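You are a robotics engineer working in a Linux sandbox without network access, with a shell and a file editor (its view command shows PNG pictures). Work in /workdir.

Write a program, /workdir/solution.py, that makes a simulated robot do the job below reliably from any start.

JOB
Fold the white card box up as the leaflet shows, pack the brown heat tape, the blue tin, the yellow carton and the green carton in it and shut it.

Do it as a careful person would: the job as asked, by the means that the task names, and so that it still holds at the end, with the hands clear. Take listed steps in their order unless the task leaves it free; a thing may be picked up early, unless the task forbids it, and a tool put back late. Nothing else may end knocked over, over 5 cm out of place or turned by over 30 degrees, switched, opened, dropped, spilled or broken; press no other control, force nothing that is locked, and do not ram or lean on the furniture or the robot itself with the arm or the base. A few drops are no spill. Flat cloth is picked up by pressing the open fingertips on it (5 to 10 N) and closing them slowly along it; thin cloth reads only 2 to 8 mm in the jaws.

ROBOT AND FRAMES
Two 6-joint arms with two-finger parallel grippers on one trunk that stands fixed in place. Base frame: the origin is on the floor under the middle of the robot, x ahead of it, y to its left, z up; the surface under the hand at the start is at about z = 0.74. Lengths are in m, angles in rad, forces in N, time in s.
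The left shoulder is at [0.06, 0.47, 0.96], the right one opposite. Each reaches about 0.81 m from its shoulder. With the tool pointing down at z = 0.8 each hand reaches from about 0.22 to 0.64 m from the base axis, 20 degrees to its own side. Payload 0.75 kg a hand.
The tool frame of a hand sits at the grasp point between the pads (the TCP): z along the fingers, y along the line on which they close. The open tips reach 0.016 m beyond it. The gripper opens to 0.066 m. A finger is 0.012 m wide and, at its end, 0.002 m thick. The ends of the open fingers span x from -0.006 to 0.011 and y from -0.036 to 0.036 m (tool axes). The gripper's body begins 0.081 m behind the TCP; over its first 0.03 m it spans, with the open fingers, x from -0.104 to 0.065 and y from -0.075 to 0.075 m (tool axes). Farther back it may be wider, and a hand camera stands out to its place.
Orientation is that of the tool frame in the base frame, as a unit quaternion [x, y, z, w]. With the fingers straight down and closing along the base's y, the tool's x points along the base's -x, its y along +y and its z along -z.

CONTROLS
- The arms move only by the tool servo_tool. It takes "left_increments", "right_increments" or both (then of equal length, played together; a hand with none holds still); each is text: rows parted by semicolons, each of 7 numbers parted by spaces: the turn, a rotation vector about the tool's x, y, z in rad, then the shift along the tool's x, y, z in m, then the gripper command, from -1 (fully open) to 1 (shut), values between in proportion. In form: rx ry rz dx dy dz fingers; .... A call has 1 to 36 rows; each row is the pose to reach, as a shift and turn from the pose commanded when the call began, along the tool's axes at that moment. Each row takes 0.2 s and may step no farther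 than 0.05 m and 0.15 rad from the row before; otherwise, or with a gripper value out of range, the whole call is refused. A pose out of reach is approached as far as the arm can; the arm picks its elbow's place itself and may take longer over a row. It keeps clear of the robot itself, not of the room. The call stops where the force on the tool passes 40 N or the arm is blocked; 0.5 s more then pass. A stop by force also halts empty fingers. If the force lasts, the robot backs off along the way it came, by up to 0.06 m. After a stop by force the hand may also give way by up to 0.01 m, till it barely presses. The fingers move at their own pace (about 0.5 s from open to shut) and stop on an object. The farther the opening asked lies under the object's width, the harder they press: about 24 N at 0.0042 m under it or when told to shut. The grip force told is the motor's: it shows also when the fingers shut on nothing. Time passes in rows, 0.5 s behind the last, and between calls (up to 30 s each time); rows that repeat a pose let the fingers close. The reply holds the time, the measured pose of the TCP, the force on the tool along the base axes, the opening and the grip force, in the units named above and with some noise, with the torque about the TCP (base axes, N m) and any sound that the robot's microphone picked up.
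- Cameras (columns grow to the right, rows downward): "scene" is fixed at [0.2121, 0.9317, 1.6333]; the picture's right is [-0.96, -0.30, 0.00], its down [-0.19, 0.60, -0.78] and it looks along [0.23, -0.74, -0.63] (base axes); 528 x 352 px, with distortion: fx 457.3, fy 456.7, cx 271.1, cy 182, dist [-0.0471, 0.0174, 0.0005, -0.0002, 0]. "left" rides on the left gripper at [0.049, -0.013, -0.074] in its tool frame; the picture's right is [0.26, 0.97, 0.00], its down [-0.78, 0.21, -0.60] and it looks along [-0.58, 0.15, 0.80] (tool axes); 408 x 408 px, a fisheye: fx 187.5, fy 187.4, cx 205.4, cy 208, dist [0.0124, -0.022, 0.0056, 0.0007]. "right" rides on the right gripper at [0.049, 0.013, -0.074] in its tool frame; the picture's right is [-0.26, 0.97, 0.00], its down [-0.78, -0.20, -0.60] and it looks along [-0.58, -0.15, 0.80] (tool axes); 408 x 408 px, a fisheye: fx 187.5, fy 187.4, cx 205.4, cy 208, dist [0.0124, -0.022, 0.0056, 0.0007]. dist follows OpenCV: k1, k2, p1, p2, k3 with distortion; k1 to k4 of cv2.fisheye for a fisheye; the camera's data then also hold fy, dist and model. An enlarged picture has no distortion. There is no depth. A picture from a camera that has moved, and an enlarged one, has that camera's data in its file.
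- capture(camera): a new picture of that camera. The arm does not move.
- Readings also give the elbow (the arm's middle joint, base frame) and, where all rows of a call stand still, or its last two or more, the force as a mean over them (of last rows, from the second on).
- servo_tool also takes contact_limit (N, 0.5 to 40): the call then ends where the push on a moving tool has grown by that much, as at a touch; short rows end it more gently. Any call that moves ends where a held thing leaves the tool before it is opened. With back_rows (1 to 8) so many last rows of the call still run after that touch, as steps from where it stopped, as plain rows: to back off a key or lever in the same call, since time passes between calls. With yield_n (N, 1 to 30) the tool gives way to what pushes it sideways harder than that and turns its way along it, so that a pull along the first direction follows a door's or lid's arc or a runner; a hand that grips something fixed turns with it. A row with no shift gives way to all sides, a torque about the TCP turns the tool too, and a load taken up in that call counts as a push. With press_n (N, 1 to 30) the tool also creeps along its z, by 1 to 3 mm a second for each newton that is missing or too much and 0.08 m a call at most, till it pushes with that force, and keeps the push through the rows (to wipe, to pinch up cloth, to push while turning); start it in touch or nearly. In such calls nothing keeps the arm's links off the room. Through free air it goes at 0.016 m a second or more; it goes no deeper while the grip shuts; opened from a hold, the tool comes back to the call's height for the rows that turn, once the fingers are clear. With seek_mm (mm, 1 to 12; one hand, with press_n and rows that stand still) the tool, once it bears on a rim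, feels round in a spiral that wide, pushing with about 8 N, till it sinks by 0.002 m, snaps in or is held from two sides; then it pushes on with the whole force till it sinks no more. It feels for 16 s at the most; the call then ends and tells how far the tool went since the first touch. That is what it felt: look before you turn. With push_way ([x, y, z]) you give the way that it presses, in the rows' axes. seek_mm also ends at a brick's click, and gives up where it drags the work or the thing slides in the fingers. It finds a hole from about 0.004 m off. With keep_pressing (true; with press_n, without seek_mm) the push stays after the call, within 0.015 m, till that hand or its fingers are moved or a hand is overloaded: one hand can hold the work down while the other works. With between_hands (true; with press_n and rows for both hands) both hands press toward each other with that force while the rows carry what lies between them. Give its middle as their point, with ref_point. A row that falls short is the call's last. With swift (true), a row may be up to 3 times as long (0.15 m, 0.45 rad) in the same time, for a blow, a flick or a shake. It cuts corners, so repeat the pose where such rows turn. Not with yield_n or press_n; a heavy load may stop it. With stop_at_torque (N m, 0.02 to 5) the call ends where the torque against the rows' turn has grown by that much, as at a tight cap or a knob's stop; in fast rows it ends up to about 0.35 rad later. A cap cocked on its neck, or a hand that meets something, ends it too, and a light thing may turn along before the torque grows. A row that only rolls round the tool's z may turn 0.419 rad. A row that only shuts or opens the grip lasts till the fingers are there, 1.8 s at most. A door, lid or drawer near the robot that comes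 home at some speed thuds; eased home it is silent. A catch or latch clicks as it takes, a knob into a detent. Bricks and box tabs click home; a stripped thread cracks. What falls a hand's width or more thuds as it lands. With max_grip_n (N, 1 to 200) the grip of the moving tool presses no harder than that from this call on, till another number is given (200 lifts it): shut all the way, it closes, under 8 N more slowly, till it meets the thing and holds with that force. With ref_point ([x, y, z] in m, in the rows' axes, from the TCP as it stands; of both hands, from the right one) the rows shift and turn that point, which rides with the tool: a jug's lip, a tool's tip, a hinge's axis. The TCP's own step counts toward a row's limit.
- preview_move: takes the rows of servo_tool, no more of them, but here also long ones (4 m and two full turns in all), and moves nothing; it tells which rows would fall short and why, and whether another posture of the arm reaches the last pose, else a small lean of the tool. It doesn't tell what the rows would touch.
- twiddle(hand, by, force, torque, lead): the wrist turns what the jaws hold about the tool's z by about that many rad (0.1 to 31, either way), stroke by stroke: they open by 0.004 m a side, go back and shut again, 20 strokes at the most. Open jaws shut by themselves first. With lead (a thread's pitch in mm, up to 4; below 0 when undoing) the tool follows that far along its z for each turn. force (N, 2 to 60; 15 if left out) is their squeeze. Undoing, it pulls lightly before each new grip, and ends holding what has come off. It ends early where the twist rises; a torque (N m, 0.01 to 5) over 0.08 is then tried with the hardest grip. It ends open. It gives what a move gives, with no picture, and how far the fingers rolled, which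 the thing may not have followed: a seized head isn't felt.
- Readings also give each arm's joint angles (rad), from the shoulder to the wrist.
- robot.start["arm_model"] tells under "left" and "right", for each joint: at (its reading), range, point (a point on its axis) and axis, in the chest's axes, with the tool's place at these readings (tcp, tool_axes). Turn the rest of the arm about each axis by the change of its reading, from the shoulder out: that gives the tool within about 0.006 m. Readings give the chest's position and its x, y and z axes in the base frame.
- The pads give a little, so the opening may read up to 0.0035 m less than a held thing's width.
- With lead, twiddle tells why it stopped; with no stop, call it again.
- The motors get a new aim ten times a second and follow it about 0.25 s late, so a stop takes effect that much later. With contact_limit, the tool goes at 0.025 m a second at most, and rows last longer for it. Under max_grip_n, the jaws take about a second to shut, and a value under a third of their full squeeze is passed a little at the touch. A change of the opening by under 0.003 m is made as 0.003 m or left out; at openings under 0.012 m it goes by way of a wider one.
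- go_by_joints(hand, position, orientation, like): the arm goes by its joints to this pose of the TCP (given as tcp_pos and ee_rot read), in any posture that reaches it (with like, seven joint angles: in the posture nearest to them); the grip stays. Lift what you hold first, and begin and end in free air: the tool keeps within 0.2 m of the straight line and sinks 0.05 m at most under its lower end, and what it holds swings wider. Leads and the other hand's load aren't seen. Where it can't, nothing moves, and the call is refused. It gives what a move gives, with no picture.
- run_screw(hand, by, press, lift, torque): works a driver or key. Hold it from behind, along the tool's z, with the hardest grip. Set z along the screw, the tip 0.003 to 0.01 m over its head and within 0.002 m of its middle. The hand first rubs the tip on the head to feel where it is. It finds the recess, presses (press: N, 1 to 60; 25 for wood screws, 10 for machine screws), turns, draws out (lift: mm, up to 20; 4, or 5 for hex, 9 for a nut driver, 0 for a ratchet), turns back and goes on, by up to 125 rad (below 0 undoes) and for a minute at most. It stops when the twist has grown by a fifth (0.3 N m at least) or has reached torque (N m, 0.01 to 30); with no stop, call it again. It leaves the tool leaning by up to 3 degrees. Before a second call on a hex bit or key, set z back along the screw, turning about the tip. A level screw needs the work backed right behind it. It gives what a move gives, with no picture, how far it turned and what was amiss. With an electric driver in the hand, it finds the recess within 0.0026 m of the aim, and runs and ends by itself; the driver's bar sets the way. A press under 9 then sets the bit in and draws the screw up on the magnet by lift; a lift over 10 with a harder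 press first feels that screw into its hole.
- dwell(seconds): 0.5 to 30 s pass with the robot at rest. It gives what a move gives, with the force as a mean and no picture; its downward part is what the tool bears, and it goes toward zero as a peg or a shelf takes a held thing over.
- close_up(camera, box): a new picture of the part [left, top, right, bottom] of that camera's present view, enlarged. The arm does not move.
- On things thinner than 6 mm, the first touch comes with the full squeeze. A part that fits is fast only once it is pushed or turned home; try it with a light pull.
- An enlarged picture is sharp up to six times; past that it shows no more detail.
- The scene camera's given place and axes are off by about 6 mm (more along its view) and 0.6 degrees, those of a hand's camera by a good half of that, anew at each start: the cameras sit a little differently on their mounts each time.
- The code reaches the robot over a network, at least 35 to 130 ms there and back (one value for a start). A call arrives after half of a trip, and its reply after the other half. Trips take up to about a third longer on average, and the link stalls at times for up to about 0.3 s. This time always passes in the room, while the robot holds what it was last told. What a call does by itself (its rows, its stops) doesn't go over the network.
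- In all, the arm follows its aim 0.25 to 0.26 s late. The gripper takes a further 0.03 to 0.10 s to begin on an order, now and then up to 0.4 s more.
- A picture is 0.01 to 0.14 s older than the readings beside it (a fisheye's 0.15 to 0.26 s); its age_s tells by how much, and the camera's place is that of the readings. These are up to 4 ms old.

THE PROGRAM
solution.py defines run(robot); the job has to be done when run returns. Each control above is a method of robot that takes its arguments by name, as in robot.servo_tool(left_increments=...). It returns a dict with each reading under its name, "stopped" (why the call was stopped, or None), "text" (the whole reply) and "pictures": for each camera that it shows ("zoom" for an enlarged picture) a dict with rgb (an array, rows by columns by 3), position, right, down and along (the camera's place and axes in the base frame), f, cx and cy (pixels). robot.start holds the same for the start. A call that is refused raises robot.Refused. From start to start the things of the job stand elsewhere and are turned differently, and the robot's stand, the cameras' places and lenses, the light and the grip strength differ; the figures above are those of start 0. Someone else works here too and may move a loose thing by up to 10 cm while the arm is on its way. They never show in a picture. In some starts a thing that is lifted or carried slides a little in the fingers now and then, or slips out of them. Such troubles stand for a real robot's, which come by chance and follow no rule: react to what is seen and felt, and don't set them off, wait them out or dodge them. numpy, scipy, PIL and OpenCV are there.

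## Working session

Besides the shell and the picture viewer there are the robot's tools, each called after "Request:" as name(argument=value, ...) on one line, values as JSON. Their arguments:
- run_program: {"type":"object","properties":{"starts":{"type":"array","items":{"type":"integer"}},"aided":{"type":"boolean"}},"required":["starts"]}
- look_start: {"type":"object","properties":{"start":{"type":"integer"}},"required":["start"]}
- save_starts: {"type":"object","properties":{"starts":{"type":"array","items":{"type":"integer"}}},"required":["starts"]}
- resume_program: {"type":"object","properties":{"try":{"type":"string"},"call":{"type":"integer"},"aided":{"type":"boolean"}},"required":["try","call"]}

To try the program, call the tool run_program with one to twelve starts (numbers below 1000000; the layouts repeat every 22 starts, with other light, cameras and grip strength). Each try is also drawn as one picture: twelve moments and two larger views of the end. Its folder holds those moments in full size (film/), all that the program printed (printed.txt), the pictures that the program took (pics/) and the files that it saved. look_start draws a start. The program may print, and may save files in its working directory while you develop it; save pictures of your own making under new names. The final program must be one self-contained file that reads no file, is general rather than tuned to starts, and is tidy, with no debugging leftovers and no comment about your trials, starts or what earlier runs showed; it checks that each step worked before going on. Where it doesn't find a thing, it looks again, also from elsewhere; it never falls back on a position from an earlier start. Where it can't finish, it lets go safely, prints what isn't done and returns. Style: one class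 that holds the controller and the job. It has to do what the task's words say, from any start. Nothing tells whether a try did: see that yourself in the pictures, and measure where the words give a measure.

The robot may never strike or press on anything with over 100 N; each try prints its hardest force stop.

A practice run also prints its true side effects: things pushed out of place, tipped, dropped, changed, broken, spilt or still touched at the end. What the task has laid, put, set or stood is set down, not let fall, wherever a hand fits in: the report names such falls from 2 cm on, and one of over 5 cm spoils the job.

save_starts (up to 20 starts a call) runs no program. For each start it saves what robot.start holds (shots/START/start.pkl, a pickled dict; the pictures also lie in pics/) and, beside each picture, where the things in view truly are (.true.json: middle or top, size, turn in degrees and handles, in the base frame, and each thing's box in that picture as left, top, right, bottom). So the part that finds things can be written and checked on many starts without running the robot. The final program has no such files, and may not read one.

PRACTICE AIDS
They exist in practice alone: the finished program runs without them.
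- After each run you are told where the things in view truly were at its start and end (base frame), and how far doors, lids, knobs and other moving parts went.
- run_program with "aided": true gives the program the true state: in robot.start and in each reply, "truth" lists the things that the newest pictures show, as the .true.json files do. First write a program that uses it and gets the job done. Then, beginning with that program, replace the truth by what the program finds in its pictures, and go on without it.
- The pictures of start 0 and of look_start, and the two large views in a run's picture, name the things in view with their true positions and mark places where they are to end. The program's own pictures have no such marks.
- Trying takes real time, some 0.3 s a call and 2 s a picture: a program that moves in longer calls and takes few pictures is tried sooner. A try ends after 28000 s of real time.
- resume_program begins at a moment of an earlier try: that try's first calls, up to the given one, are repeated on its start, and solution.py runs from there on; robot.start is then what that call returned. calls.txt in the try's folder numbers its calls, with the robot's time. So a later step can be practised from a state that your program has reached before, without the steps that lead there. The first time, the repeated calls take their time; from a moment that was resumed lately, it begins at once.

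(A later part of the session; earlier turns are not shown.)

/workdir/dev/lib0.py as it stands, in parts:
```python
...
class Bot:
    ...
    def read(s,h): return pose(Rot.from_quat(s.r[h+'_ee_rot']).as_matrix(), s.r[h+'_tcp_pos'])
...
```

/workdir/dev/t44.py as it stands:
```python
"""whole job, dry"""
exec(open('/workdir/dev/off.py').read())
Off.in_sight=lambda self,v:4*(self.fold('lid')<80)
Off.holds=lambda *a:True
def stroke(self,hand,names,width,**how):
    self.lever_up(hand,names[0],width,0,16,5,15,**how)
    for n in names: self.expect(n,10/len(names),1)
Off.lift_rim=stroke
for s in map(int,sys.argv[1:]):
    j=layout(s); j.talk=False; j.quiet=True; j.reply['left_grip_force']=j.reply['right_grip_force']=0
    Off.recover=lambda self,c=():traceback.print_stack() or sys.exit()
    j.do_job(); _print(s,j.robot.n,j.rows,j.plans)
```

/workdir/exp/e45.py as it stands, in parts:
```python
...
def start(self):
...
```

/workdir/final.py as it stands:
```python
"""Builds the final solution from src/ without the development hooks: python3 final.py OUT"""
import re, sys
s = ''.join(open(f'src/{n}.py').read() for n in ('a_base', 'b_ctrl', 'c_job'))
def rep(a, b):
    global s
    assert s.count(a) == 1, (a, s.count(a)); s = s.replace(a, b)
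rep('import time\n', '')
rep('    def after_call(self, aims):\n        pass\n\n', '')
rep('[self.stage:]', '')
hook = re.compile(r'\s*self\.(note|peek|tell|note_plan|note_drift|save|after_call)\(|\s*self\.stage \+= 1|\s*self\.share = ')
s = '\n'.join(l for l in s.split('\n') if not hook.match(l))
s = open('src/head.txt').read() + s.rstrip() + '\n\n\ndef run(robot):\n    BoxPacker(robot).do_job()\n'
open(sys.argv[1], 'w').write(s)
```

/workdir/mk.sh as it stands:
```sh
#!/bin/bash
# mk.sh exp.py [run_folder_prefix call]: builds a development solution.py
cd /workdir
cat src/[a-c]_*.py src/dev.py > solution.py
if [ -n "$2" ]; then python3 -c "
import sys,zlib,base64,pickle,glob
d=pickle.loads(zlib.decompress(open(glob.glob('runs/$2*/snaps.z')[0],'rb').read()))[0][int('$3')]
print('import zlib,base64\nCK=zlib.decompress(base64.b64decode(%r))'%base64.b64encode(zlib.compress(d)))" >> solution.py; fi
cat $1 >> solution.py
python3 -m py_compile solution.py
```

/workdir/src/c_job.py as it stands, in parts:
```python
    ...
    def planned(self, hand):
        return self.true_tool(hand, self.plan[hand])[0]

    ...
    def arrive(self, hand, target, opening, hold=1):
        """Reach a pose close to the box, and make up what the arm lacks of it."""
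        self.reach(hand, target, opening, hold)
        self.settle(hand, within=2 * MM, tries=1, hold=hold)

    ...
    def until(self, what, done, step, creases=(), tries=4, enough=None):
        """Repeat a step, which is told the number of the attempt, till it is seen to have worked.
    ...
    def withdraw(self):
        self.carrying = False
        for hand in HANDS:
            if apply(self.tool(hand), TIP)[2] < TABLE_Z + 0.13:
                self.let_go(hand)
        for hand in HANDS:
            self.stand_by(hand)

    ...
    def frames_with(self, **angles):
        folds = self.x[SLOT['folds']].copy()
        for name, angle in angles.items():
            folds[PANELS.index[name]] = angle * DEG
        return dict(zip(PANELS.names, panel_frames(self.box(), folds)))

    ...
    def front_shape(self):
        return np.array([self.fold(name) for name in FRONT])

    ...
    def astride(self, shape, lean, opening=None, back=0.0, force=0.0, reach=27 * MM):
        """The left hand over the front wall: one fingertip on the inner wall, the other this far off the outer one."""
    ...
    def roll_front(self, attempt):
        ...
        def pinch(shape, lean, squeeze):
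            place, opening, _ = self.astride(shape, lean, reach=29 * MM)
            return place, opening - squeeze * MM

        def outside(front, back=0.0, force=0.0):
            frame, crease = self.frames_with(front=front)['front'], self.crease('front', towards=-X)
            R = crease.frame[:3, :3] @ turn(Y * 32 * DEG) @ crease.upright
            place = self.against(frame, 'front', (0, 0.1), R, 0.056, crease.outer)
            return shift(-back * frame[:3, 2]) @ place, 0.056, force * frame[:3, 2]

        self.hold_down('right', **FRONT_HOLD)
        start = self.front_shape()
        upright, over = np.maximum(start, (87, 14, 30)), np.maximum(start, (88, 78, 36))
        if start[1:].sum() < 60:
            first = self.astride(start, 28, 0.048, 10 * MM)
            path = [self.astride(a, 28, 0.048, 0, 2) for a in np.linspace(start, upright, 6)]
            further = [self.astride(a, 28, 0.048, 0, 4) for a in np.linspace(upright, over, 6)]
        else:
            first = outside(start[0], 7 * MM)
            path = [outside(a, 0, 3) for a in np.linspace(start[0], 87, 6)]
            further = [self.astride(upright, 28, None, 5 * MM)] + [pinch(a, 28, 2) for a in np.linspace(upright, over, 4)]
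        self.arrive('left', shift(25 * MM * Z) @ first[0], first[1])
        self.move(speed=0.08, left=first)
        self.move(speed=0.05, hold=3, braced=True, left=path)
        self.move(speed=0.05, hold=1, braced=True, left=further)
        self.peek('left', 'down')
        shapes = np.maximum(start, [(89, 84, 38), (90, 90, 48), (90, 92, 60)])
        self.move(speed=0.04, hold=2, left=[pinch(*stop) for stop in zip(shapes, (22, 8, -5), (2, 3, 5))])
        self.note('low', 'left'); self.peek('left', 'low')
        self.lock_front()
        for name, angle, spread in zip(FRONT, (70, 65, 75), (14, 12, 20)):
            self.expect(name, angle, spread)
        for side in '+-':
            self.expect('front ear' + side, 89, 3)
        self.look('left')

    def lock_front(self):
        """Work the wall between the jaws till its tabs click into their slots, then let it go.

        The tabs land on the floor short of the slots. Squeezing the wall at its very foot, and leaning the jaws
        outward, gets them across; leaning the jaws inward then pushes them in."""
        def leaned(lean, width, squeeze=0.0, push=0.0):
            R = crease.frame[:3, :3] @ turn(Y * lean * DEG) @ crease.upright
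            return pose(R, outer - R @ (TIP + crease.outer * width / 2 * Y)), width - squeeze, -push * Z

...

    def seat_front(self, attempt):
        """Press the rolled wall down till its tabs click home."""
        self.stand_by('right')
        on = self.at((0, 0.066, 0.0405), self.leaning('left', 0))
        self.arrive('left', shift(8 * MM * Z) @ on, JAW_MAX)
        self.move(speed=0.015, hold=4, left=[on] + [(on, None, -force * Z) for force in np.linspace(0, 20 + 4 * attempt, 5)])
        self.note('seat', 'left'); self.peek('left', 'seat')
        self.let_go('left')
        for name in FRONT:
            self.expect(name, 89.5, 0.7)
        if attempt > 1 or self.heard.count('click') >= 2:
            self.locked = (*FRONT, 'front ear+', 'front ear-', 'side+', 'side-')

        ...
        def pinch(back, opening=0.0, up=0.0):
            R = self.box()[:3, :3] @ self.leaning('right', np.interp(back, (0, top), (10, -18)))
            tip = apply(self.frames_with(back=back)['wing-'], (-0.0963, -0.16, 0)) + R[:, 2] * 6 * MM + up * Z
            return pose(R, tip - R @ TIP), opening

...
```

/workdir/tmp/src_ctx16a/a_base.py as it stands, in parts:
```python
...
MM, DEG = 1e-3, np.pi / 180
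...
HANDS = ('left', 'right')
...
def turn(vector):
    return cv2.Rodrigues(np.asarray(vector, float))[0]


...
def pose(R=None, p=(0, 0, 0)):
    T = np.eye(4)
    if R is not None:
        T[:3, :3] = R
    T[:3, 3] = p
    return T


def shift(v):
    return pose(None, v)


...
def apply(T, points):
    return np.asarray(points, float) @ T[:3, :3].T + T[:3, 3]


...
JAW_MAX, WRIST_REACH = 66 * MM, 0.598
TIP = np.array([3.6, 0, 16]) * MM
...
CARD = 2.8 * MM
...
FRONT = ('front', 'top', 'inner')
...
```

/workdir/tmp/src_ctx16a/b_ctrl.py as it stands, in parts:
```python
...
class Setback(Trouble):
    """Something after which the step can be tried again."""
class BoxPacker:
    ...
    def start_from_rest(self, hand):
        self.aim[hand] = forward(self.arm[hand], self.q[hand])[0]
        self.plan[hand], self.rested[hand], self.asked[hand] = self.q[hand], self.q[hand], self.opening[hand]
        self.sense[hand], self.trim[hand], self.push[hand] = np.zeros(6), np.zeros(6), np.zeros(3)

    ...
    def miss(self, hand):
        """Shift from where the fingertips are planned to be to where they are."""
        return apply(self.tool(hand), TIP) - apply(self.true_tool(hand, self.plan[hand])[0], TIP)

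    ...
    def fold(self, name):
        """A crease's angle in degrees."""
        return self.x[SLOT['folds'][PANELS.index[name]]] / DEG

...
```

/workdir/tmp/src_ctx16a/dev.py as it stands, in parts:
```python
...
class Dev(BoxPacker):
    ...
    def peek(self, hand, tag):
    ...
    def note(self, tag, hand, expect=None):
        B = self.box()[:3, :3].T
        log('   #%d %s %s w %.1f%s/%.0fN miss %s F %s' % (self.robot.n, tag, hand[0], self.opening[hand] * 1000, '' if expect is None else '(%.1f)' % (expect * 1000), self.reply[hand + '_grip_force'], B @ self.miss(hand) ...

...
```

```bash
cd /workdir; python3 - <<'E'
p='src/c_job.py'; s=open(p).read()
def rep(a,b):
    global s
    assert s.count(a)==1,(a,s.count(a)); s=s.replace(a,b)
i=s.index("        self.move(speed=0.05, hold=3, braced=True, left=path)"); k=s.index("        for name, angle, spread in zip(FRONT, (70, 65, 75)")
s=s[:i]+"""        try:
            self.move(speed=0.05, hold=3, braced=True, left=path)
            self.move(speed=0.05, hold=1, braced=True, left=further)
            self.peek('left', 'down')
            shapes = np.maximum(start, [(89, 84, 38), (90, 90, 48), (90, 92, 60)])
            self.move(speed=0.04, hold=2, left=[pinch(*stop) for stop in zip(shapes, (22, 8, -5), (2, 3, 5))])
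            self.note('low', 'left'); self.peek('left', 'low')
            self.lock_front((-4, -3, -1, 1, 3, 5) if attempt else (-5, -5, -4, -2, 1, 3))
        finally:
            self.leave_front()
"""+s[k:]
i=s.index("    def lock_front(self):"); k=s.index("    def seat_front(")
s=s[:i]+'''    def lock_front(self, leans):
        """Work the wall between the jaws till its tabs click into their slots.

        The tabs land on the floor short of the slots. Squeezing the wall at its very foot, while the jaws go through
        these leans outward, gets them across; leaning the jaws inward then pushes them in."""
        def leaned(lean, width, squeeze=0.0, push=0.0):
            R = crease.frame[:3, :3] @ turn(Y * lean * DEG) @ crease.upright
            return pose(R, outer - R @ (TIP + crease.outer * width / 2 * Y)), width - squeeze, -push * Z

        crease, shut = self.crease('front', towards=-X), 9 * MM
        outer = apply(crease.frame, (CARD / 2, 0, 7 * MM))
        self.move(speed=0.03, hold=2, left=leaned(-5, 25 * MM))
        outer[2] -= np.clip(self.miss('left')[2], -3 * MM, 6 * MM)
        self.move(speed=0.03, hold=1, left=leaned(-5, 25 * MM))
        self.note('deep', 'left'); self.peek('left', 'deep')
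        for _ in range(6):
            width = self.opening['left']
            self.move(speed=0.03, hold=1, left=leaned(-5, width, -MM))
            widths = np.linspace(width, shut, 7)[1:]
            self.move(speed=0.02, hold=4, left=[leaned(lean, w, 6 * MM) for lean, w in zip(leans, widths)])
            self.note('pried', 'left'); self.peek('left', 'pried')
            if self.opening['left'] < shut + 1.2 * MM:
                break
        else:
            return
        for lean, push in ((-6.5, 0), (-9, 8), (-12, 14)):
            self.move(speed=0.02, hold=5, left=leaned(lean, shut, shut, push))
            self.note('back', 'left'); self.peek('left', 'back')
            if self.heard.count('click') >= 2:
                return

    def leave_front(self):
        """Open the jaws wide as they rise: a wall that has not locked springs against them and would be lifted along."""
        crease, held, width = self.crease('front', towards=-X), self.planned('left'), self.opening['left']
        R = crease.frame[:3, :3] @ crease.upright
        upright = pose(R, apply(held, TIP) - R @ TIP)
        self.move(speed=0.03, hold=2, left=[(held, width + 3 * MM), (shift(18 * MM * Z) @ upright, width + 6 * MM),
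                                            (shift(32 * MM * Z) @ upright, JAW_MAX)])
        self.move(speed=0.08, hold=2, left=shift(74 * MM * Z) @ upright)

'''+s[k:]
open(p,'w').write(s)
E
cat > exp/e46.py <<'E'


_lock = Dev.lock_front
def lock_front(self, leans):
    """first attempt: fail on purpose with the wall held but not locked"""
    if leans[0] == -5:
        move = self.move
        def stop(**kw):
            if kw.get('hold') == 5:
                for h in HANDS: self.start_from_rest(h)
                self.interrupted = set(HANDS); del self.move
                raise Setback('staged stop')
            move(**kw)
        self.move = stop
    _lock(self, leans)
Dev.lock_front = lock_front


def job(j):
    global PEEK
    PEEK = True
    j.until('rolling', lambda: j.fold('front') > 82 and j.front_shape().sum() > 255, j.roll_front, FRONT)
    j.until('locking the front wall', lambda: j.locked, j.seat_front)
    j.withdraw()
E
./mk.sh exp/e46.py 086_start68 232; python3 dev/t44.py 3 2>&1 | tail -3
```

```text
The box is folded, packed and shut.
3 398 3012 ['SHOVE bl l 84 l9>9 c3', 'SHOVE gr r -161 l9>9 c3', 'br l 96 l12>12 c2', 'bl l 86 l12>12 c8', 'ye l 96 l30>24 c23', 'gr r 254 l12>12 c18']
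```

Request:
resume_program(try="086_start68", call=232, aided=true)

```text
start 68: the program crashed; ended at 494 s after 9 calls; force stops 0; side effects: spares box is still touched; picture: runs/090_start68/film.png
truly, at the start (base frame, m): white card box middle [0.352, 0.134, 0.741], turned 164.0 degrees; brown heat tape middle [0.574, 0.191, 0.748], turned -129.0 degrees; white card box inside top [0.352, 0.132, 0.743], turned 164.0 degrees; blue tin middle [0.549, 0.085, 0.748], turned -55.0 degrees; yellow carton middle [0.557, -0.014, 0.748], turned -149.0 degrees; green carton middle [0.562, -0.1, 0.748], turned 28.0 degrees; white card box inner wall middle [0.39, 0.264, 0.741], turned to 0.0 degrees (shut 90.0, open 0.0); white card box left lid wing middle [0.39, -0.063, 0.741], turned to 0.0 degrees (shut 90.0, open 0.0); white card box wall top middle [0.384, 0.243, 0.741], turned to 0.0 degrees (shut 90.0, open 0.0); white card box lid middle [0.303, -0.035, 0.741], turned to 0.0 degrees (shut 90.0, open 0.0); white card box front wall middle [0.377, 0.221, 0.741], turned to -0.0 degrees (shut 90.0, open 0.0); white card box lid flap middle [0.281, -0.113, 0.741], turned to 0.0 degrees (shut 90.0, open 0.0); white card box left front ear middle [0.474, 0.194, 0.741], turned to 0.0 degrees (shut 90.0, open 0.0); white card box left back ear middle [0.424, 0.02, 0.741], turned to 0.0 degrees (shut 90.0, open 0.0); white card box back wall middle [0.327, 0.047, 0.741], turned to -0.0 degrees (shut 90.0, open 0.0); white card box right front ear middle [0.281, 0.25, 0.741], turned to 0.0 degrees (shut 90.0, open 0.0)
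truly, at the end (base frame, m): white card box middle [0.382, 0.053, 0.741], turned 177.0 degrees; brown heat tape middle [0.574, 0.191, 0.748], turned -129.0 degrees; white card box inside top [0.382, 0.051, 0.743], turned 177.0 degrees; blue tin middle [0.568, 0.087, 0.748], turned -55.0 degrees; yellow carton middle [0.557, -0.014, 0.748], turned -149.0 degrees; green carton middle [0.562, -0.1, 0.748], turned 28.0 degrees; white card box inner wall middle [0.387, 0.134, 0.791], turned to 33.9 degrees (shut 90.0, open 0.0); white card box back wall middle [0.377, -0.038, 0.742], turned to 0.5 degrees (shut 90.0, open 0.0); white card box wall top middle [0.388, 0.148, 0.775], turned to 49.7 degrees (shut 90.0, open 0.0); white card box front wall middle [0.387, 0.137, 0.756], turned to 51.0 degrees (shut 90.0, open 0.0); white card box right back ear middle [0.317, -0.011, 0.762], turned to 89.6 degrees (shut 90.0, open 0.0); white card box left back ear middle [0.438, -0.018, 0.761], turned to 91.3 degrees (shut 90.0, open 0.0); white card box left front ear middle [0.445, 0.118, 0.761], turned to 88.9 degrees (shut 90.0, open 0.0); white card box right front ear middle [0.327, 0.125, 0.762], turned to 88.7 degrees (shut 90.0, open 0.0); white card box right side middle [0.3, 0.058, 0.761], turned to 86.1 degrees (shut 90.0, open 0.0); white card box left side middle [0.464, 0.048, 0.761], turned to 88.5 degrees (shut 90.0, open 0.0)
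truly, parts that move: white card box inner wall turns from 90 (shut) to 0 (open) degrees: 0 at the start, 0 to 68.4 on the way, 33.9 at the end; white card box left lid wing turns from 90 (shut) to 0 (open) degrees: 0 at the start, 0 to 0.1 on the way, 0.1 at the end; white card box wall top turns from 90 (shut) to 0 (open) degrees: 0 at the start, -0.2 to 90.9 on the way, 49.7 at the end; white card box lid turns from 90 (shut) to 0 (open) degrees: 0 at the start, -0.2 to 0.4 on the way, -0.1 at the end; white card box front wall turns from 90 (shut) to 0 (open) degrees: -0 at the start, -0.2 to 90.7 on the way, 51 at the end; white card box lid flap turns from 90 (shut) to 0 (open) degrees: 0 at the start, 0 to 0.2 on the way, 0.1 at the end; white card box left front ear turns from 90 (shut) to 0 (open) degrees: 0 at the start, -37.6 to 167.7 on the way, 88.9 at the end; white card box left back ear turns from 90 (shut) to 0 (open) degrees: 0 at the start, -37.5 to 167.1 on the way, 91.3 at the end
FAIL stage 3 AttributeError("Can't get local object 'lock_front.<locals>.stop'")
Traceback (most recent call last):
  File "solution.py", line 2136, in run
    j.save('end')
    ~~~~~~^^^^^^^
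  File "solution.py", line 2108, in save
    self.snap(); log('CHECKPOINT', tag, 'call', self.robot.n, 't', self.reply['time_s'])
    ~~~~~~~~~^^
  File "solution.py", line 2105, in snap
    SNAPS[self.robot.n] = pickle.dumps((self.robot.n, self.state()))
                          ~~~~~~~~~~~~^^^^^^^^^^^^^^^^^^^^^^^^^^^^^^
AttributeError: Can't get local object 'lock_front.<locals>.stop'
```

```bash
cd /workdir; cat > exp/e46.py <<'E'


STAGED = [1]
def move(self, **kw):
    if STAGED and kw.get('hold') == 5 and sys._getframe(1).f_code.co_name == 'lock_front':
        STAGED.pop()
        for h in HANDS: self.start_from_rest(h)
        self.interrupted = set(HANDS)
        raise Setback('staged stop')
    BoxPacker.move(self, **kw)
Dev.move = move


def job(j):
    global PEEK
    PEEK = True
    j.until('rolling', lambda: j.fold('front') > 82 and j.front_shape().sum() > 255, j.roll_front, FRONT)
    j.until('locking the front wall', lambda: j.locked, j.seat_front)
    j.withdraw()
E
./mk.sh exp/e46.py 086_start68 232
```

```text
(no output)
```

Request:
resume_program(try="086_start68", call=232, aided=true)

```text
start 68: the program ran to its end; ended at 797 s after 146 calls; force stops 1, the hardest at 40 N; side effects: none; picture: runs/091_start68/film.png
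truly, at the start (base frame, m): white card box middle [0.352, 0.134, 0.741], turned 164.0 degrees; brown heat tape middle [0.574, 0.191, 0.748], turned -129.0 degrees; white card box inside top [0.352, 0.132, 0.743], turned 164.0 degrees; blue tin middle [0.549, 0.085, 0.748], turned -55.0 degrees; yellow carton middle [0.557, -0.014, 0.748], turned -149.0 degrees; green carton middle [0.562, -0.1, 0.748], turned 28.0 degrees; white card box inner wall middle [0.39, 0.264, 0.741], turned to 0.0 degrees (shut 90.0, open 0.0); white card box left lid wing middle [0.39, -0.063, 0.741], turned to 0.0 degrees (shut 90.0, open 0.0); white card box wall top middle [0.384, 0.243, 0.741], turned to 0.0 degrees (shut 90.0, open 0.0); white card box lid middle [0.303, -0.035, 0.741], turned to 0.0 degrees (shut 90.0, open 0.0); white card box front wall middle [0.377, 0.221, 0.741], turned to -0.0 degrees (shut 90.0, open 0.0); white card box lid flap middle [0.281, -0.113, 0.741], turned to 0.0 degrees (shut 90.0, open 0.0); white card box left front ear middle [0.474, 0.194, 0.741], turned to 0.0 degrees (shut 90.0, open 0.0); white card box left back ear middle [0.424, 0.02, 0.741], turned to 0.0 degrees (shut 90.0, open 0.0); white card box back wall middle [0.327, 0.047, 0.741], turned to -0.0 degrees (shut 90.0, open 0.0); white card box right front ear middle [0.281, 0.25, 0.741], turned to 0.0 degrees (shut 90.0, open 0.0)
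truly, at the end (base frame, m): white card box middle [0.388, 0.063, 0.742], turned 175.0 degrees; brown heat tape middle [0.574, 0.191, 0.748], turned -129.0 degrees; white card box inside top [0.388, 0.062, 0.743], turned 175.0 degrees; blue tin middle [0.568, 0.087, 0.748], turned -55.0 degrees; yellow carton middle [0.557, -0.014, 0.748], turned -149.0 degrees; green carton middle [0.562, -0.1, 0.748], turned 28.0 degrees; folded pink t-shirt middle [0.401, 0.444, 0.771], turned -89.0 degrees; foam ring middle [0.393, -0.385, 0.768], turned -90.0 degrees; folded grey t-shirt middle [0.398, 0.448, 0.75], turned -91.0 degrees; foam ring middle [0.317, -0.385, 0.768], turned -90.0 degrees; large sealer lid middle [0.406, -0.385, 0.752], turned to 180.0 degrees (shut 0.0, open 180.0); large vacuum sealer middle [0.303, -0.385, 0.758], turned -90.0 degrees; brass thumb nut middle [0.275, -0.263, 0.773], turned -90.0 degrees; new heater bar middle [0.503, -0.385, 0.746], turned -90.0 degrees; white card box lid flap middle [0.363, -0.193, 0.742], turned to 0.3 degrees (shut 90.0, open 0.0); new rubber strip middle [0.548, -0.385, 0.747], turned -90.0 degrees
truly, parts that move: white card box inner wall turns from 90 (shut) to 0 (open) degrees: 0 at the start, 0 to 111.1 on the way, 88.7 at the end; white card box left lid wing turns from 90 (shut) to 0 (open) degrees: 0 at the start, 0 to 0.3 on the way, 0.3 at the end; white card box wall top turns from 90 (shut) to 0 (open) degrees: 0 at the start, 0 to 96.5 on the way, 90.2 at the end; white card box lid turns from 90 (shut) to 0 (open) degrees: 0 at the start, -0.6 to 0.1 on the way, -0 at the end; white card box front wall turns from 90 (shut) to 0 (open) degrees: -0 at the start, -0 to 90.7 on the way, 89.2 at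 the end; white card box lid flap turns from 90 (shut) to 0 (open) degrees: 0 at the start, 0 to 0.3 on the way, 0.3 at the end; white card box left front ear turns from 90 (shut) to 0 (open) degrees: 0 at the start, 0 to 92.7 on the way, 89.5 at the end; white card box left back ear turns from 90 (shut) to 0 (open) degrees: 0 at the start, 0 to 91.3 on the way, 91 at the end
rolling: staged stop
rolling: stopped in row 7 (left hand): the force on the tool passed its limit at 40 N (the readings are from after the stop); the commanded pose is now the measured one
rolling: the box is not where it was
```

```bash
cd /workdir; cut -c1-200 runs/091_start68/log.txt
```

```text
  #237 down | front 86 | top 74 | inner 50 (T+8 +0)
   #238 low l w 19.4/7N miss [0.6 2.6 1.5] F [-9  9  5]
  #239 low | front 88 | top 94 | inner 63 | side- 90 | front ear+ 90 (T+8 -1)
   #241 deep l w 24.4/5N miss [ 3.1 -0.0  8.2] F [-10   9  13]
  #242 deep | front 91 | top 96 | inner 57 | side+ 90 | front ear+ 92 | front ear- 92 (T+8 -1)
   #244 pried l w 8.7/22N miss [ 3.7 -1.4  7.1] F [ 5 -7  2]
  #245 pried | top 69 | inner 111 | side+ 88 | side- 88 | front ear+ 90 | front ear- 90 (T+8 -1)
PRINT rolling: staged stop
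   #251 drift l 6.5 mm 0.63 deg
   #253 drift r 17.7 mm 4.58 deg
#255 find_box l 369 41 -3.9 fit 0.86/241 (T+8 +0 +1) | front ~56 | top 54 | inner 46/T60 | front ear+ 93/T89 | front ear- ~91 | back ear- ~91
   #261 drift l 4.5 mm 0.41 deg
   #263 drift r 5.3 mm 0.28 deg
#266 drag_blank l 369 42 -3.8 fit 0.75/117 (T+8 -1 +1) | front 55/T52 | side- 86 | front ear+ 93/T89 | front ear- 91/T87 | back ear- 90
   #269 dragged l w 3.8/0N miss [ 4.5  1.1 -0.6] F [ 5 -8  1]
   #269 dragged r w 4.9/0N miss [-3.1 -0.6  0.2] F [-6 -9  6]
#271 drag_blank l 379 62 -5.0 fit 0.77/193 (T+8 -3 +0) | front 54/T46 | front ear+ 93/T89 | front ear- 91/T87
#277 hold_down r 379 60 -4.9 fit 0.64/185 (T+8 -1 -0) | front ~54 | top ~56 | inner 53/T60 | front ear+ ~93 | front ear- 91/T87
  #284 STOP ['roll_front', 'move', 'move'] stopped in row 7 (left hand): the force on the tool passed its limit at 40 N (the readings are from 
PRINT rolling: stopped in row 7 (left hand): the force on the tool passed its limit at 40 N (the readings are from after the stop); the commanded pose is now the measured one
#294 find_box l 379 56 -5.6 fit 0.86/249 (T+8 +1 +1) | front ~51 | top 54 | inner 45/T51 | front ear+ 90 | front ear- ~91 | back ear- ~91
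   #296 drift l 3.8 mm 1.01 deg
#298 hold_down r 379 57 -5.6 fit 0.69/159 (T+8 -0 +1) | inner 46/T51 | front ear+ ~93 | front ear- 90 | back ear- 90
  #306 down | front 80 | inner 79 | side+ 92 | side- 92 | front ear- 92 (T+9 -2)
   #307 low l w 18.8/0N miss [  7.5 -13.9  11.6] F [ 0 -1  5]
  #308 low | front 87 | top 70 | inner 90 | front ear+ 89 | front ear- 89 (T+9 -1)
   #310 deep l w 24.9/0N miss [  7.3 -16.8  22.8] F [-7  4 20]
  #311 deep | top 91 | inner 69 (T+9 -1)
   #313 pried l w 2.9/0N miss [  7.3 -15.8  23.5] F [ 1 -4 13]
  #314 pried | top 95 | inner 54 | side+ 90 | side- 90 (T+9 -1)
   #315 back l w 0.0/24N miss [  7.7 -13.8  22.4] F [-8  5 21]
  #316 back | front 91 | inner 57 | front ear+ 91 (T+9 -1)
   #317 back l w 0.0/24N miss [  7.8 -13.7  22.3] F [-9  7 29]
  #318 back (T+9 -1)
   #319 back l w 0.0/25N miss [  7.9 -13.6  22.5] F [-11   9  37]
  #320 back (T+9 -1)
#323 roll_front l 379 57 -5.6 fit 0.36/123 (T-3 +28 +1) | front 70/T52 | top 65/T48 | inner 75/T60 | side- 86 | front ear+ 88 FAILED
PRINT rolling: the box is not where it was
   #327 drift l 1.6 mm 0.72 deg
   #329 drift r 5.0 mm 0.48 deg
#331 find_box l 370 83 -5.5 fit 0.84/267 (T+8 +1 +0) | top 57/T48 | inner 48/T60 | back ear- ~91
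   #333 drift l 2.8 mm 0.81 deg
#336 drag_blank l 370 84 -5.0 fit 0.78/115 (T+8 +0 +0) | top 57/T48 | inner 49/T60 | back ear- 89
   #339 dragged l w 4.1/0N miss [ 1.4  1.5 -0.8] F [-6  9 10]
   #339 dragged r w 3.5/0N miss [ 0.7 -2.9  0.3] F [5 8 3]
#341 drag_blank l 379 65 -5.5 fit 0.79/192 (T+8 -0 +0) | front 53/T50 | top 56/T52 | inner 50/T60
   #343 drift l 3.6 mm 0.81 deg
#347 hold_down r 379 65 -5.5 fit 0.66/157 (T+8 +0 +0) | front ~53 | top ~56 | inner 51/T60
  #354 down | front 84 | top 63 | inner 69 | side+ 88 | front ear+ 91 (T+8 -2)
   #355 low l w 18.6/2N miss [0.5 1.9 1.0] F [-8  8  3]
  #356 low | front 88 | top 75 | inner 88 | side- 88 (T+8 -2)
   #358 deep l w 25.5/2N miss [ 2.6 -0.5  3.7] F [-6  6  5]
  #359 deep | inner 80 | front ear+ 89 (T+8 -2)
   #361 pried l w 8.7/29N miss [ 2.7 -2.6  2.0] F [10 -9  0]
  #362 pried | front 90 | top 70 | inner 110 (T+8 -2)
  #363 heard: click, click
   #363 back l w 9.0/29N miss [ 2.6 -1.9  2.6] F [-7  7  3]
  #364 back | top 80 | inner 101 (T+7 -2)
#367 roll_front l 380 62 -5.9 fit 0.89/150 (T+6 +1 +1)
   #370 drift r 5.1 mm 0.36 deg
   #373 seat l w 65.8/0N miss [ 1.7 -0.4 -2.5] F [ 1 -3 27]
  #374 seat | top 90 | inner 89 (T+8 +1)
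   #378 drift l 1.7 mm 0.72 deg
CHECKPOINT end call 378 t 797.2
```

```bash
cd /workdir; python3 - <<'E'
p='src/c_job.py'; s=open(p).read()
def rep(a,b):
    global s
    assert s.count(a)==1,(a,s.count(a)); s=s.replace(a,b)
rep("            first = self.astride(start, 28, 0.048, 10 * MM)\n","            first, way = self.astride(start, 28, 0.048, 10 * MM), Z\n")
rep("            first = outside(start[0], 7 * MM)\n","            first, way = outside(start[0], 7 * MM), self.frames_with()['front'][:3, 1]\n")
rep("self.arrive('left', shift(25 * MM * Z) @ first[0], first[1])","self.arrive('left', shift(25 * MM * way) @ first[0], first[1])")
open(p,'w').write(s)
E
cat > exp/e46.py <<'E'


STAGED = [1] * 4
def move(self, **kw):
    if STAGED and kw.get('hold') == 5 and sys._getframe(1).f_code.co_name == 'lock_front':
        if sys._getframe(1).f_locals['lean'] == -12 or self.heard.count('click') > 1: STAGED.pop()
        return
    BoxPacker.move(self, **kw)
    if sys._getframe(1).f_code.co_name == 'roll_front': self.note('m', 'left'); self.peek('left', 'm')
Dev.move = move


def job(j):
    global PEEK
    PEEK = True
    j.until('rolling', lambda: j.fold('front') > 82 and j.front_shape().sum() > 255, j.roll_front, FRONT, tries=6)
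    j.until('locking the front wall', lambda: j.locked, j.seat_front)
    j.withdraw()
E
./mk.sh exp/e46.py 086_start68 232
```

```text
(no output)
```

Request:
resume_program(try="086_start68", call=232, aided=true)

```text
start 68: the program ran to its end; ended at 640 s after 126 calls; force stops 0; side effects: none; picture: runs/092_start68/film.png
truly, at the start (base frame, m): white card box middle [0.352, 0.134, 0.741], turned 164.0 degrees; brown heat tape middle [0.574, 0.191, 0.748], turned -129.0 degrees; white card box inside top [0.352, 0.132, 0.743], turned 164.0 degrees; blue tin middle [0.549, 0.085, 0.748], turned -55.0 degrees; yellow carton middle [0.557, -0.014, 0.748], turned -149.0 degrees; green carton middle [0.562, -0.1, 0.748], turned 28.0 degrees; white card box inner wall middle [0.39, 0.264, 0.741], turned to 0.0 degrees (shut 90.0, open 0.0); white card box left lid wing middle [0.39, -0.063, 0.741], turned to 0.0 degrees (shut 90.0, open 0.0); white card box wall top middle [0.384, 0.243, 0.741], turned to 0.0 degrees (shut 90.0, open 0.0); white card box lid middle [0.303, -0.035, 0.741], turned to 0.0 degrees (shut 90.0, open 0.0); white card box front wall middle [0.377, 0.221, 0.741], turned to -0.0 degrees (shut 90.0, open 0.0); white card box lid flap middle [0.281, -0.113, 0.741], turned to 0.0 degrees (shut 90.0, open 0.0); white card box left front ear middle [0.474, 0.194, 0.741], turned to 0.0 degrees (shut 90.0, open 0.0); white card box left back ear middle [0.424, 0.02, 0.741], turned to 0.0 degrees (shut 90.0, open 0.0); white card box back wall middle [0.327, 0.047, 0.741], turned to -0.0 degrees (shut 90.0, open 0.0); white card box right front ear middle [0.281, 0.25, 0.741], turned to 0.0 degrees (shut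 90.0, open 0.0)
truly, at the end (base frame, m): white card box middle [0.385, 0.052, 0.742], turned 176.0 degrees; brown heat tape middle [0.574, 0.191, 0.748], turned -129.0 degrees; white card box inside top [0.385, 0.05, 0.743], turned 176.0 degrees; blue tin middle [0.568, 0.087, 0.748], turned -55.0 degrees; yellow carton middle [0.557, -0.014, 0.748], turned -149.0 degrees; green carton middle [0.562, -0.1, 0.748], turned 28.0 degrees; folded pink t-shirt middle [0.401, 0.444, 0.771], turned -89.0 degrees; foam ring middle [0.393, -0.385, 0.768], turned -90.0 degrees; folded grey t-shirt middle [0.398, 0.448, 0.75], turned -91.0 degrees; foam ring middle [0.317, -0.385, 0.768], turned -90.0 degrees; large sealer lid middle [0.406, -0.385, 0.752], turned to 180.0 degrees (shut 0.0, open 180.0); large vacuum sealer middle [0.303, -0.385, 0.758], turned -90.0 degrees; brass thumb nut middle [0.275, -0.263, 0.773], turned -90.0 degrees; new heater bar middle [0.503, -0.385, 0.746], turned -90.0 degrees; white card box lid flap middle [0.365, -0.204, 0.742], turned to 0.1 degrees (shut 90.0, open 0.0); new rubber strip middle [0.548, -0.385, 0.747], turned -90.0 degrees
truly, parts that move: white card box inner wall turns from 90 (shut) to 0 (open) degrees: 0 at the start, 0 to 110.5 on the way, 88.8 at the end; white card box left lid wing turns from 90 (shut) to 0 (open) degrees: 0 at the start, 0 to 0 on the way, 0 at the end; white card box wall top turns from 90 (shut) to 0 (open) degrees: 0 at the start, 0 to 96.5 on the way, 90.1 at the end; white card box lid turns from 90 (shut) to 0 (open) degrees: 0 at the start, -0.1 to 0 on the way, -0.1 at the end; white card box front wall turns from 90 (shut) to 0 (open) degrees: -0 at the start, -0 to 90.7 on the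 way, 89.2 at the end; white card box lid flap turns from 90 (shut) to 0 (open) degrees: 0 at the start, 0 to 0.1 on the way, 0.1 at the end; white card box left front ear turns from 90 (shut) to 0 (open) degrees: 0 at the start, 0 to 92 on the way, 89.5 at the end; white card box left back ear turns from 90 (shut) to 0 (open) degrees: 0 at the start, 0 to 91.3 on the way, 91.2 at the end
```

```bash
cd /workdir; cut -c1-160 runs/092_start68/log.txt | grep -v " back \| low "
```

```text
   #234 m l w 48.4/0N miss [-0.4  1.2  2.4] F [ 1 -2  5]
  #235 m (T+8 +0)
   #236 m l w 48.1/0N miss [-2.3 -1.1 -1.5] F [-8  7  4]
  #237 m | front 91 | top 9 | inner 30 (T+8 +0)
   #238 m l w 49.0/2N miss [-1.7  3.1 -3.5] F [-1 -3  7]
  #239 m | front 87 | top 76 | inner 48 (T+8 +0)
  #240 down (T+8 +0)
   #241 m l w 19.7/8N miss [0.7 2.5 1.2] F [-8 11  5]
  #242 m | front 88 | top 96 | inner 61 | side- 90 | front ear+ 90 (T+8 -1)
   #245 deep l w 24.4/6N miss [ 3.1 -0.1  8.2] F [-9  9 11]
  #246 deep | front 91 | inner 57 | side+ 90 | front ear+ 92 | front ear- 92 (T+8 -1)
   #248 pried l w 8.7/22N miss [ 3.8 -1.3  7.1] F [ 6 -7  0]
  #249 pried | top 70 | inner 110 | side+ 88 | side- 88 | front ear+ 90 | front ear- 90 (T+8 -1)
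#255 roll_front l 375 52 -3.9 fit 0.90/113 (T+7 +1 +1) | front 52 | top 58/T55 | inner 56/T60 | side- 86 | front ear- 88
   #258 m l w 55.7/0N miss [-1.7 -0.4  0.3] F [-6  4  4]
  #259 m (T+7 +1)
   #260 m l w 56.3/2N miss [-4.2 -1.9  0.3] F [-8 11  6]
  #261 m | front 91 | front ear+ 91 | front ear- 92 (T+7 +1)
   #262 m l w 31.0/1N miss [1.7 2.6 1.2] F [-1  1  6]
  #263 m | front 85 | top 63 | inner 76 | front ear- 89 (T+8 +0)
  #264 down (T+8 +0)
   #265 m l w 18.6/3N miss [-0.9  2.5 -0.0] F [-7 10  4]
  #266 m | front 91 | top 74 | inner 87 | side- 88 | front ear- 92 (T+8 +0)
   #269 deep l w 25.8/2N miss [0.1 1.2 1.3] F [-3  4  6]
  #270 deep | front 88 | inner 82 | front ear+ 89 | front ear- 89 (T+8 +0)
   #272 pried l w 8.7/29N miss [-0.1 -0.6 -1.7] F [ 10 -10  -1]
  #273 pried | front 90 | top 70 | inner 110 (T+8 +0)
#279 roll_front l 375 51 -4.2 fit 0.89/120 (T+8 +1 +0) | front 52 | top 59/T55 | inner 57/T63 | side- 86 | front ear- 88
   #281 m l w 55.1/0N miss [-0.4  0.1  0.7] F [-6  4  4]
  #282 m (T+8 +1)
   #283 m l w 55.4/2N miss [-1.9 -1.2  1.5] F [-8  9  5]
  #284 m | front 91 | front ear- 92 (T+8 +1)
   #285 m l w 31.0/1N miss [2.9 2.1 1.7] F [1 0 6]
  #286 m | front 83 | top 62 | inner 76 | side- 89 | front ear- 89 (T+9 +1)
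  #287 down (T+9 +1)
   #288 m l w 18.3/2N miss [ 2.5  4.3 -0.8] F [-7  9  2]
  #289 m | front 88 | top 70 | inner 94 (T+9 +1)
   #292 deep l w 23.8/2N miss [3.5 2.5 3.5] F [-5  6  5]
  #293 deep | top 74 | inner 84 | side- 87 (T+9 +1)
   #295 pried l w 9.0/22N miss [ 3.6 -0.4  1.6] F [  9 -10   0]
  #296 pried | front 90 | top 70 | inner 110 (T+9 +1)
#302 roll_front l 375 50 -4.5 fit 0.88/114 (T+8 +2 +0) | front 52 | top 60/T54 | inner 57/T64
   #304 m l w 55.7/0N miss [ 0.3 -0.2  0.9] F [-6  3  5]
  #305 m (T+8 +2)
   #306 m l w 56.5/2N miss [-2.4 -2.0  0.5] F [-9 11  4]
  #307 m | front 91 | front ear+ 92 | front ear- 92 (T+8 +2)
   #308 m l w 30.7/1N miss [3.1 2.0 2.4] F [0 1 6]
  #309 m | front 83 | top 58 | inner 79 | front ear+ 90 | front ear- 89 (T+9 +1)
  #310 down (T+9 +1)
   #311 m l w 18.6/3N miss [ 2.6  4.4 -0.0] F [-7 10  1]
  #312 m | front 88 | top 71 | inner 92 (T+9 +1)
   #315 deep l w 25.5/2N miss [4.4 1.9 3.7] F [-6  8  5]
  #316 deep | inner 83 (T+9 +1)
   #318 pried l w 8.7/30N miss [4.7 0.1 1.1] F [ 11 -11  -7]
  #319 pried | front 90 | inner 110 (T+9 +1)
#325 roll_front l 376 50 -4.5 fit 0.90/114 (T+8 +1 +0) | front 52 | top 60/T54 | inner 57/T64
   #328 m l w 55.7/0N miss [-2.2  0.3 -0.2] F [-6  4  3]
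  #329 m (T+8 +2)
   #330 m l w 56.3/1N miss [-3.7 -1.2  0.5] F [-8 10  4]
  #331 m | front 91 | front ear- 92 (T+8 +2)
   #332 m l w 31.0/1N miss [2.3 3.1 0.5] F [-1  1  5]
  #333 m | front 85 | top 63 | inner 78 | front ear- 89 (T+8 +1)
  #334 down (T+8 +1)
   #335 m l w 18.3/1N miss [ 0.1  4.3 -2.4] F [-7  8  1]
  #336 m | front 88 | top 71 | inner 94 (T+8 +1)
   #339 deep l w 25.5/2N miss [-0.3  2.2 -0.2] F [-8  8  6]
  #340 deep | inner 84 (T+8 +1)
   #342 pried l w 9.0/22N miss [ 0.1 -0.1 -2.3] F [ 10 -11  -8]
  #343 pried | front 90 | top 70 | inner 110 (T+8 +1)
  #344 heard: click, click
#348 roll_front l 378 50 -4.8 fit 0.91/149 (T+6 +1 +1)
   #353 seat l w 66.1/0N miss [-0.0  0.9 -2.5] F [ 3 -2 26]
  #354 seat | top 90 | inner 89 | side- 89 (T+7 +2)
   #358 drift l 4.8 mm 0.38 deg
CHECKPOINT end call 358 t 639.6
```

```bash
cd /workdir; ls; wc -l src/*.py
```

```text
__pycache__
dev
exp
final.py
mk.sh
pics
runs
shots
solution.py
src
start0
tmp
   448 src/a_base.py
   523 src/b_ctrl.py
  1012 src/c_job.py
   153 src/dev.py
  2136 total
```

```bash
cd /workdir; python3 final.py solution.py; python3 -m py_compile solution.py; python3 dev/lint.py solution.py; wc solution.py; timeout 300 python3 dev/t44.py 3 | tail -20
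```

```text
dup methods []
unused methods ['__init__']
undefined self attrs set()
unread attrs set()
unused top ['run']
unused in fit_fingers {'cov'}
unused in rim_pixels {'self'}
unused in leaning {'self'}
unused in footed {'self'}
unused in against {'self'}
unused in raise_front {'attempt'}
unused in raise_back {'attempt'}
unused in grasp {'self'}
unused in bring {'attempt'}
[1773]
  1958  12891 104963 solution.py
The box is folded, packed and shut.
3 398 3012 ['SHOVE bl l 84 l9>9 c3', 'SHOVE gr r -161 l9>9 c3', 'br l 96 l12>12 c2', 'bl l 86 l12>12 c8', 'ye l 96 l30>24 c23', 'gr r 254 l12>12 c18']
```

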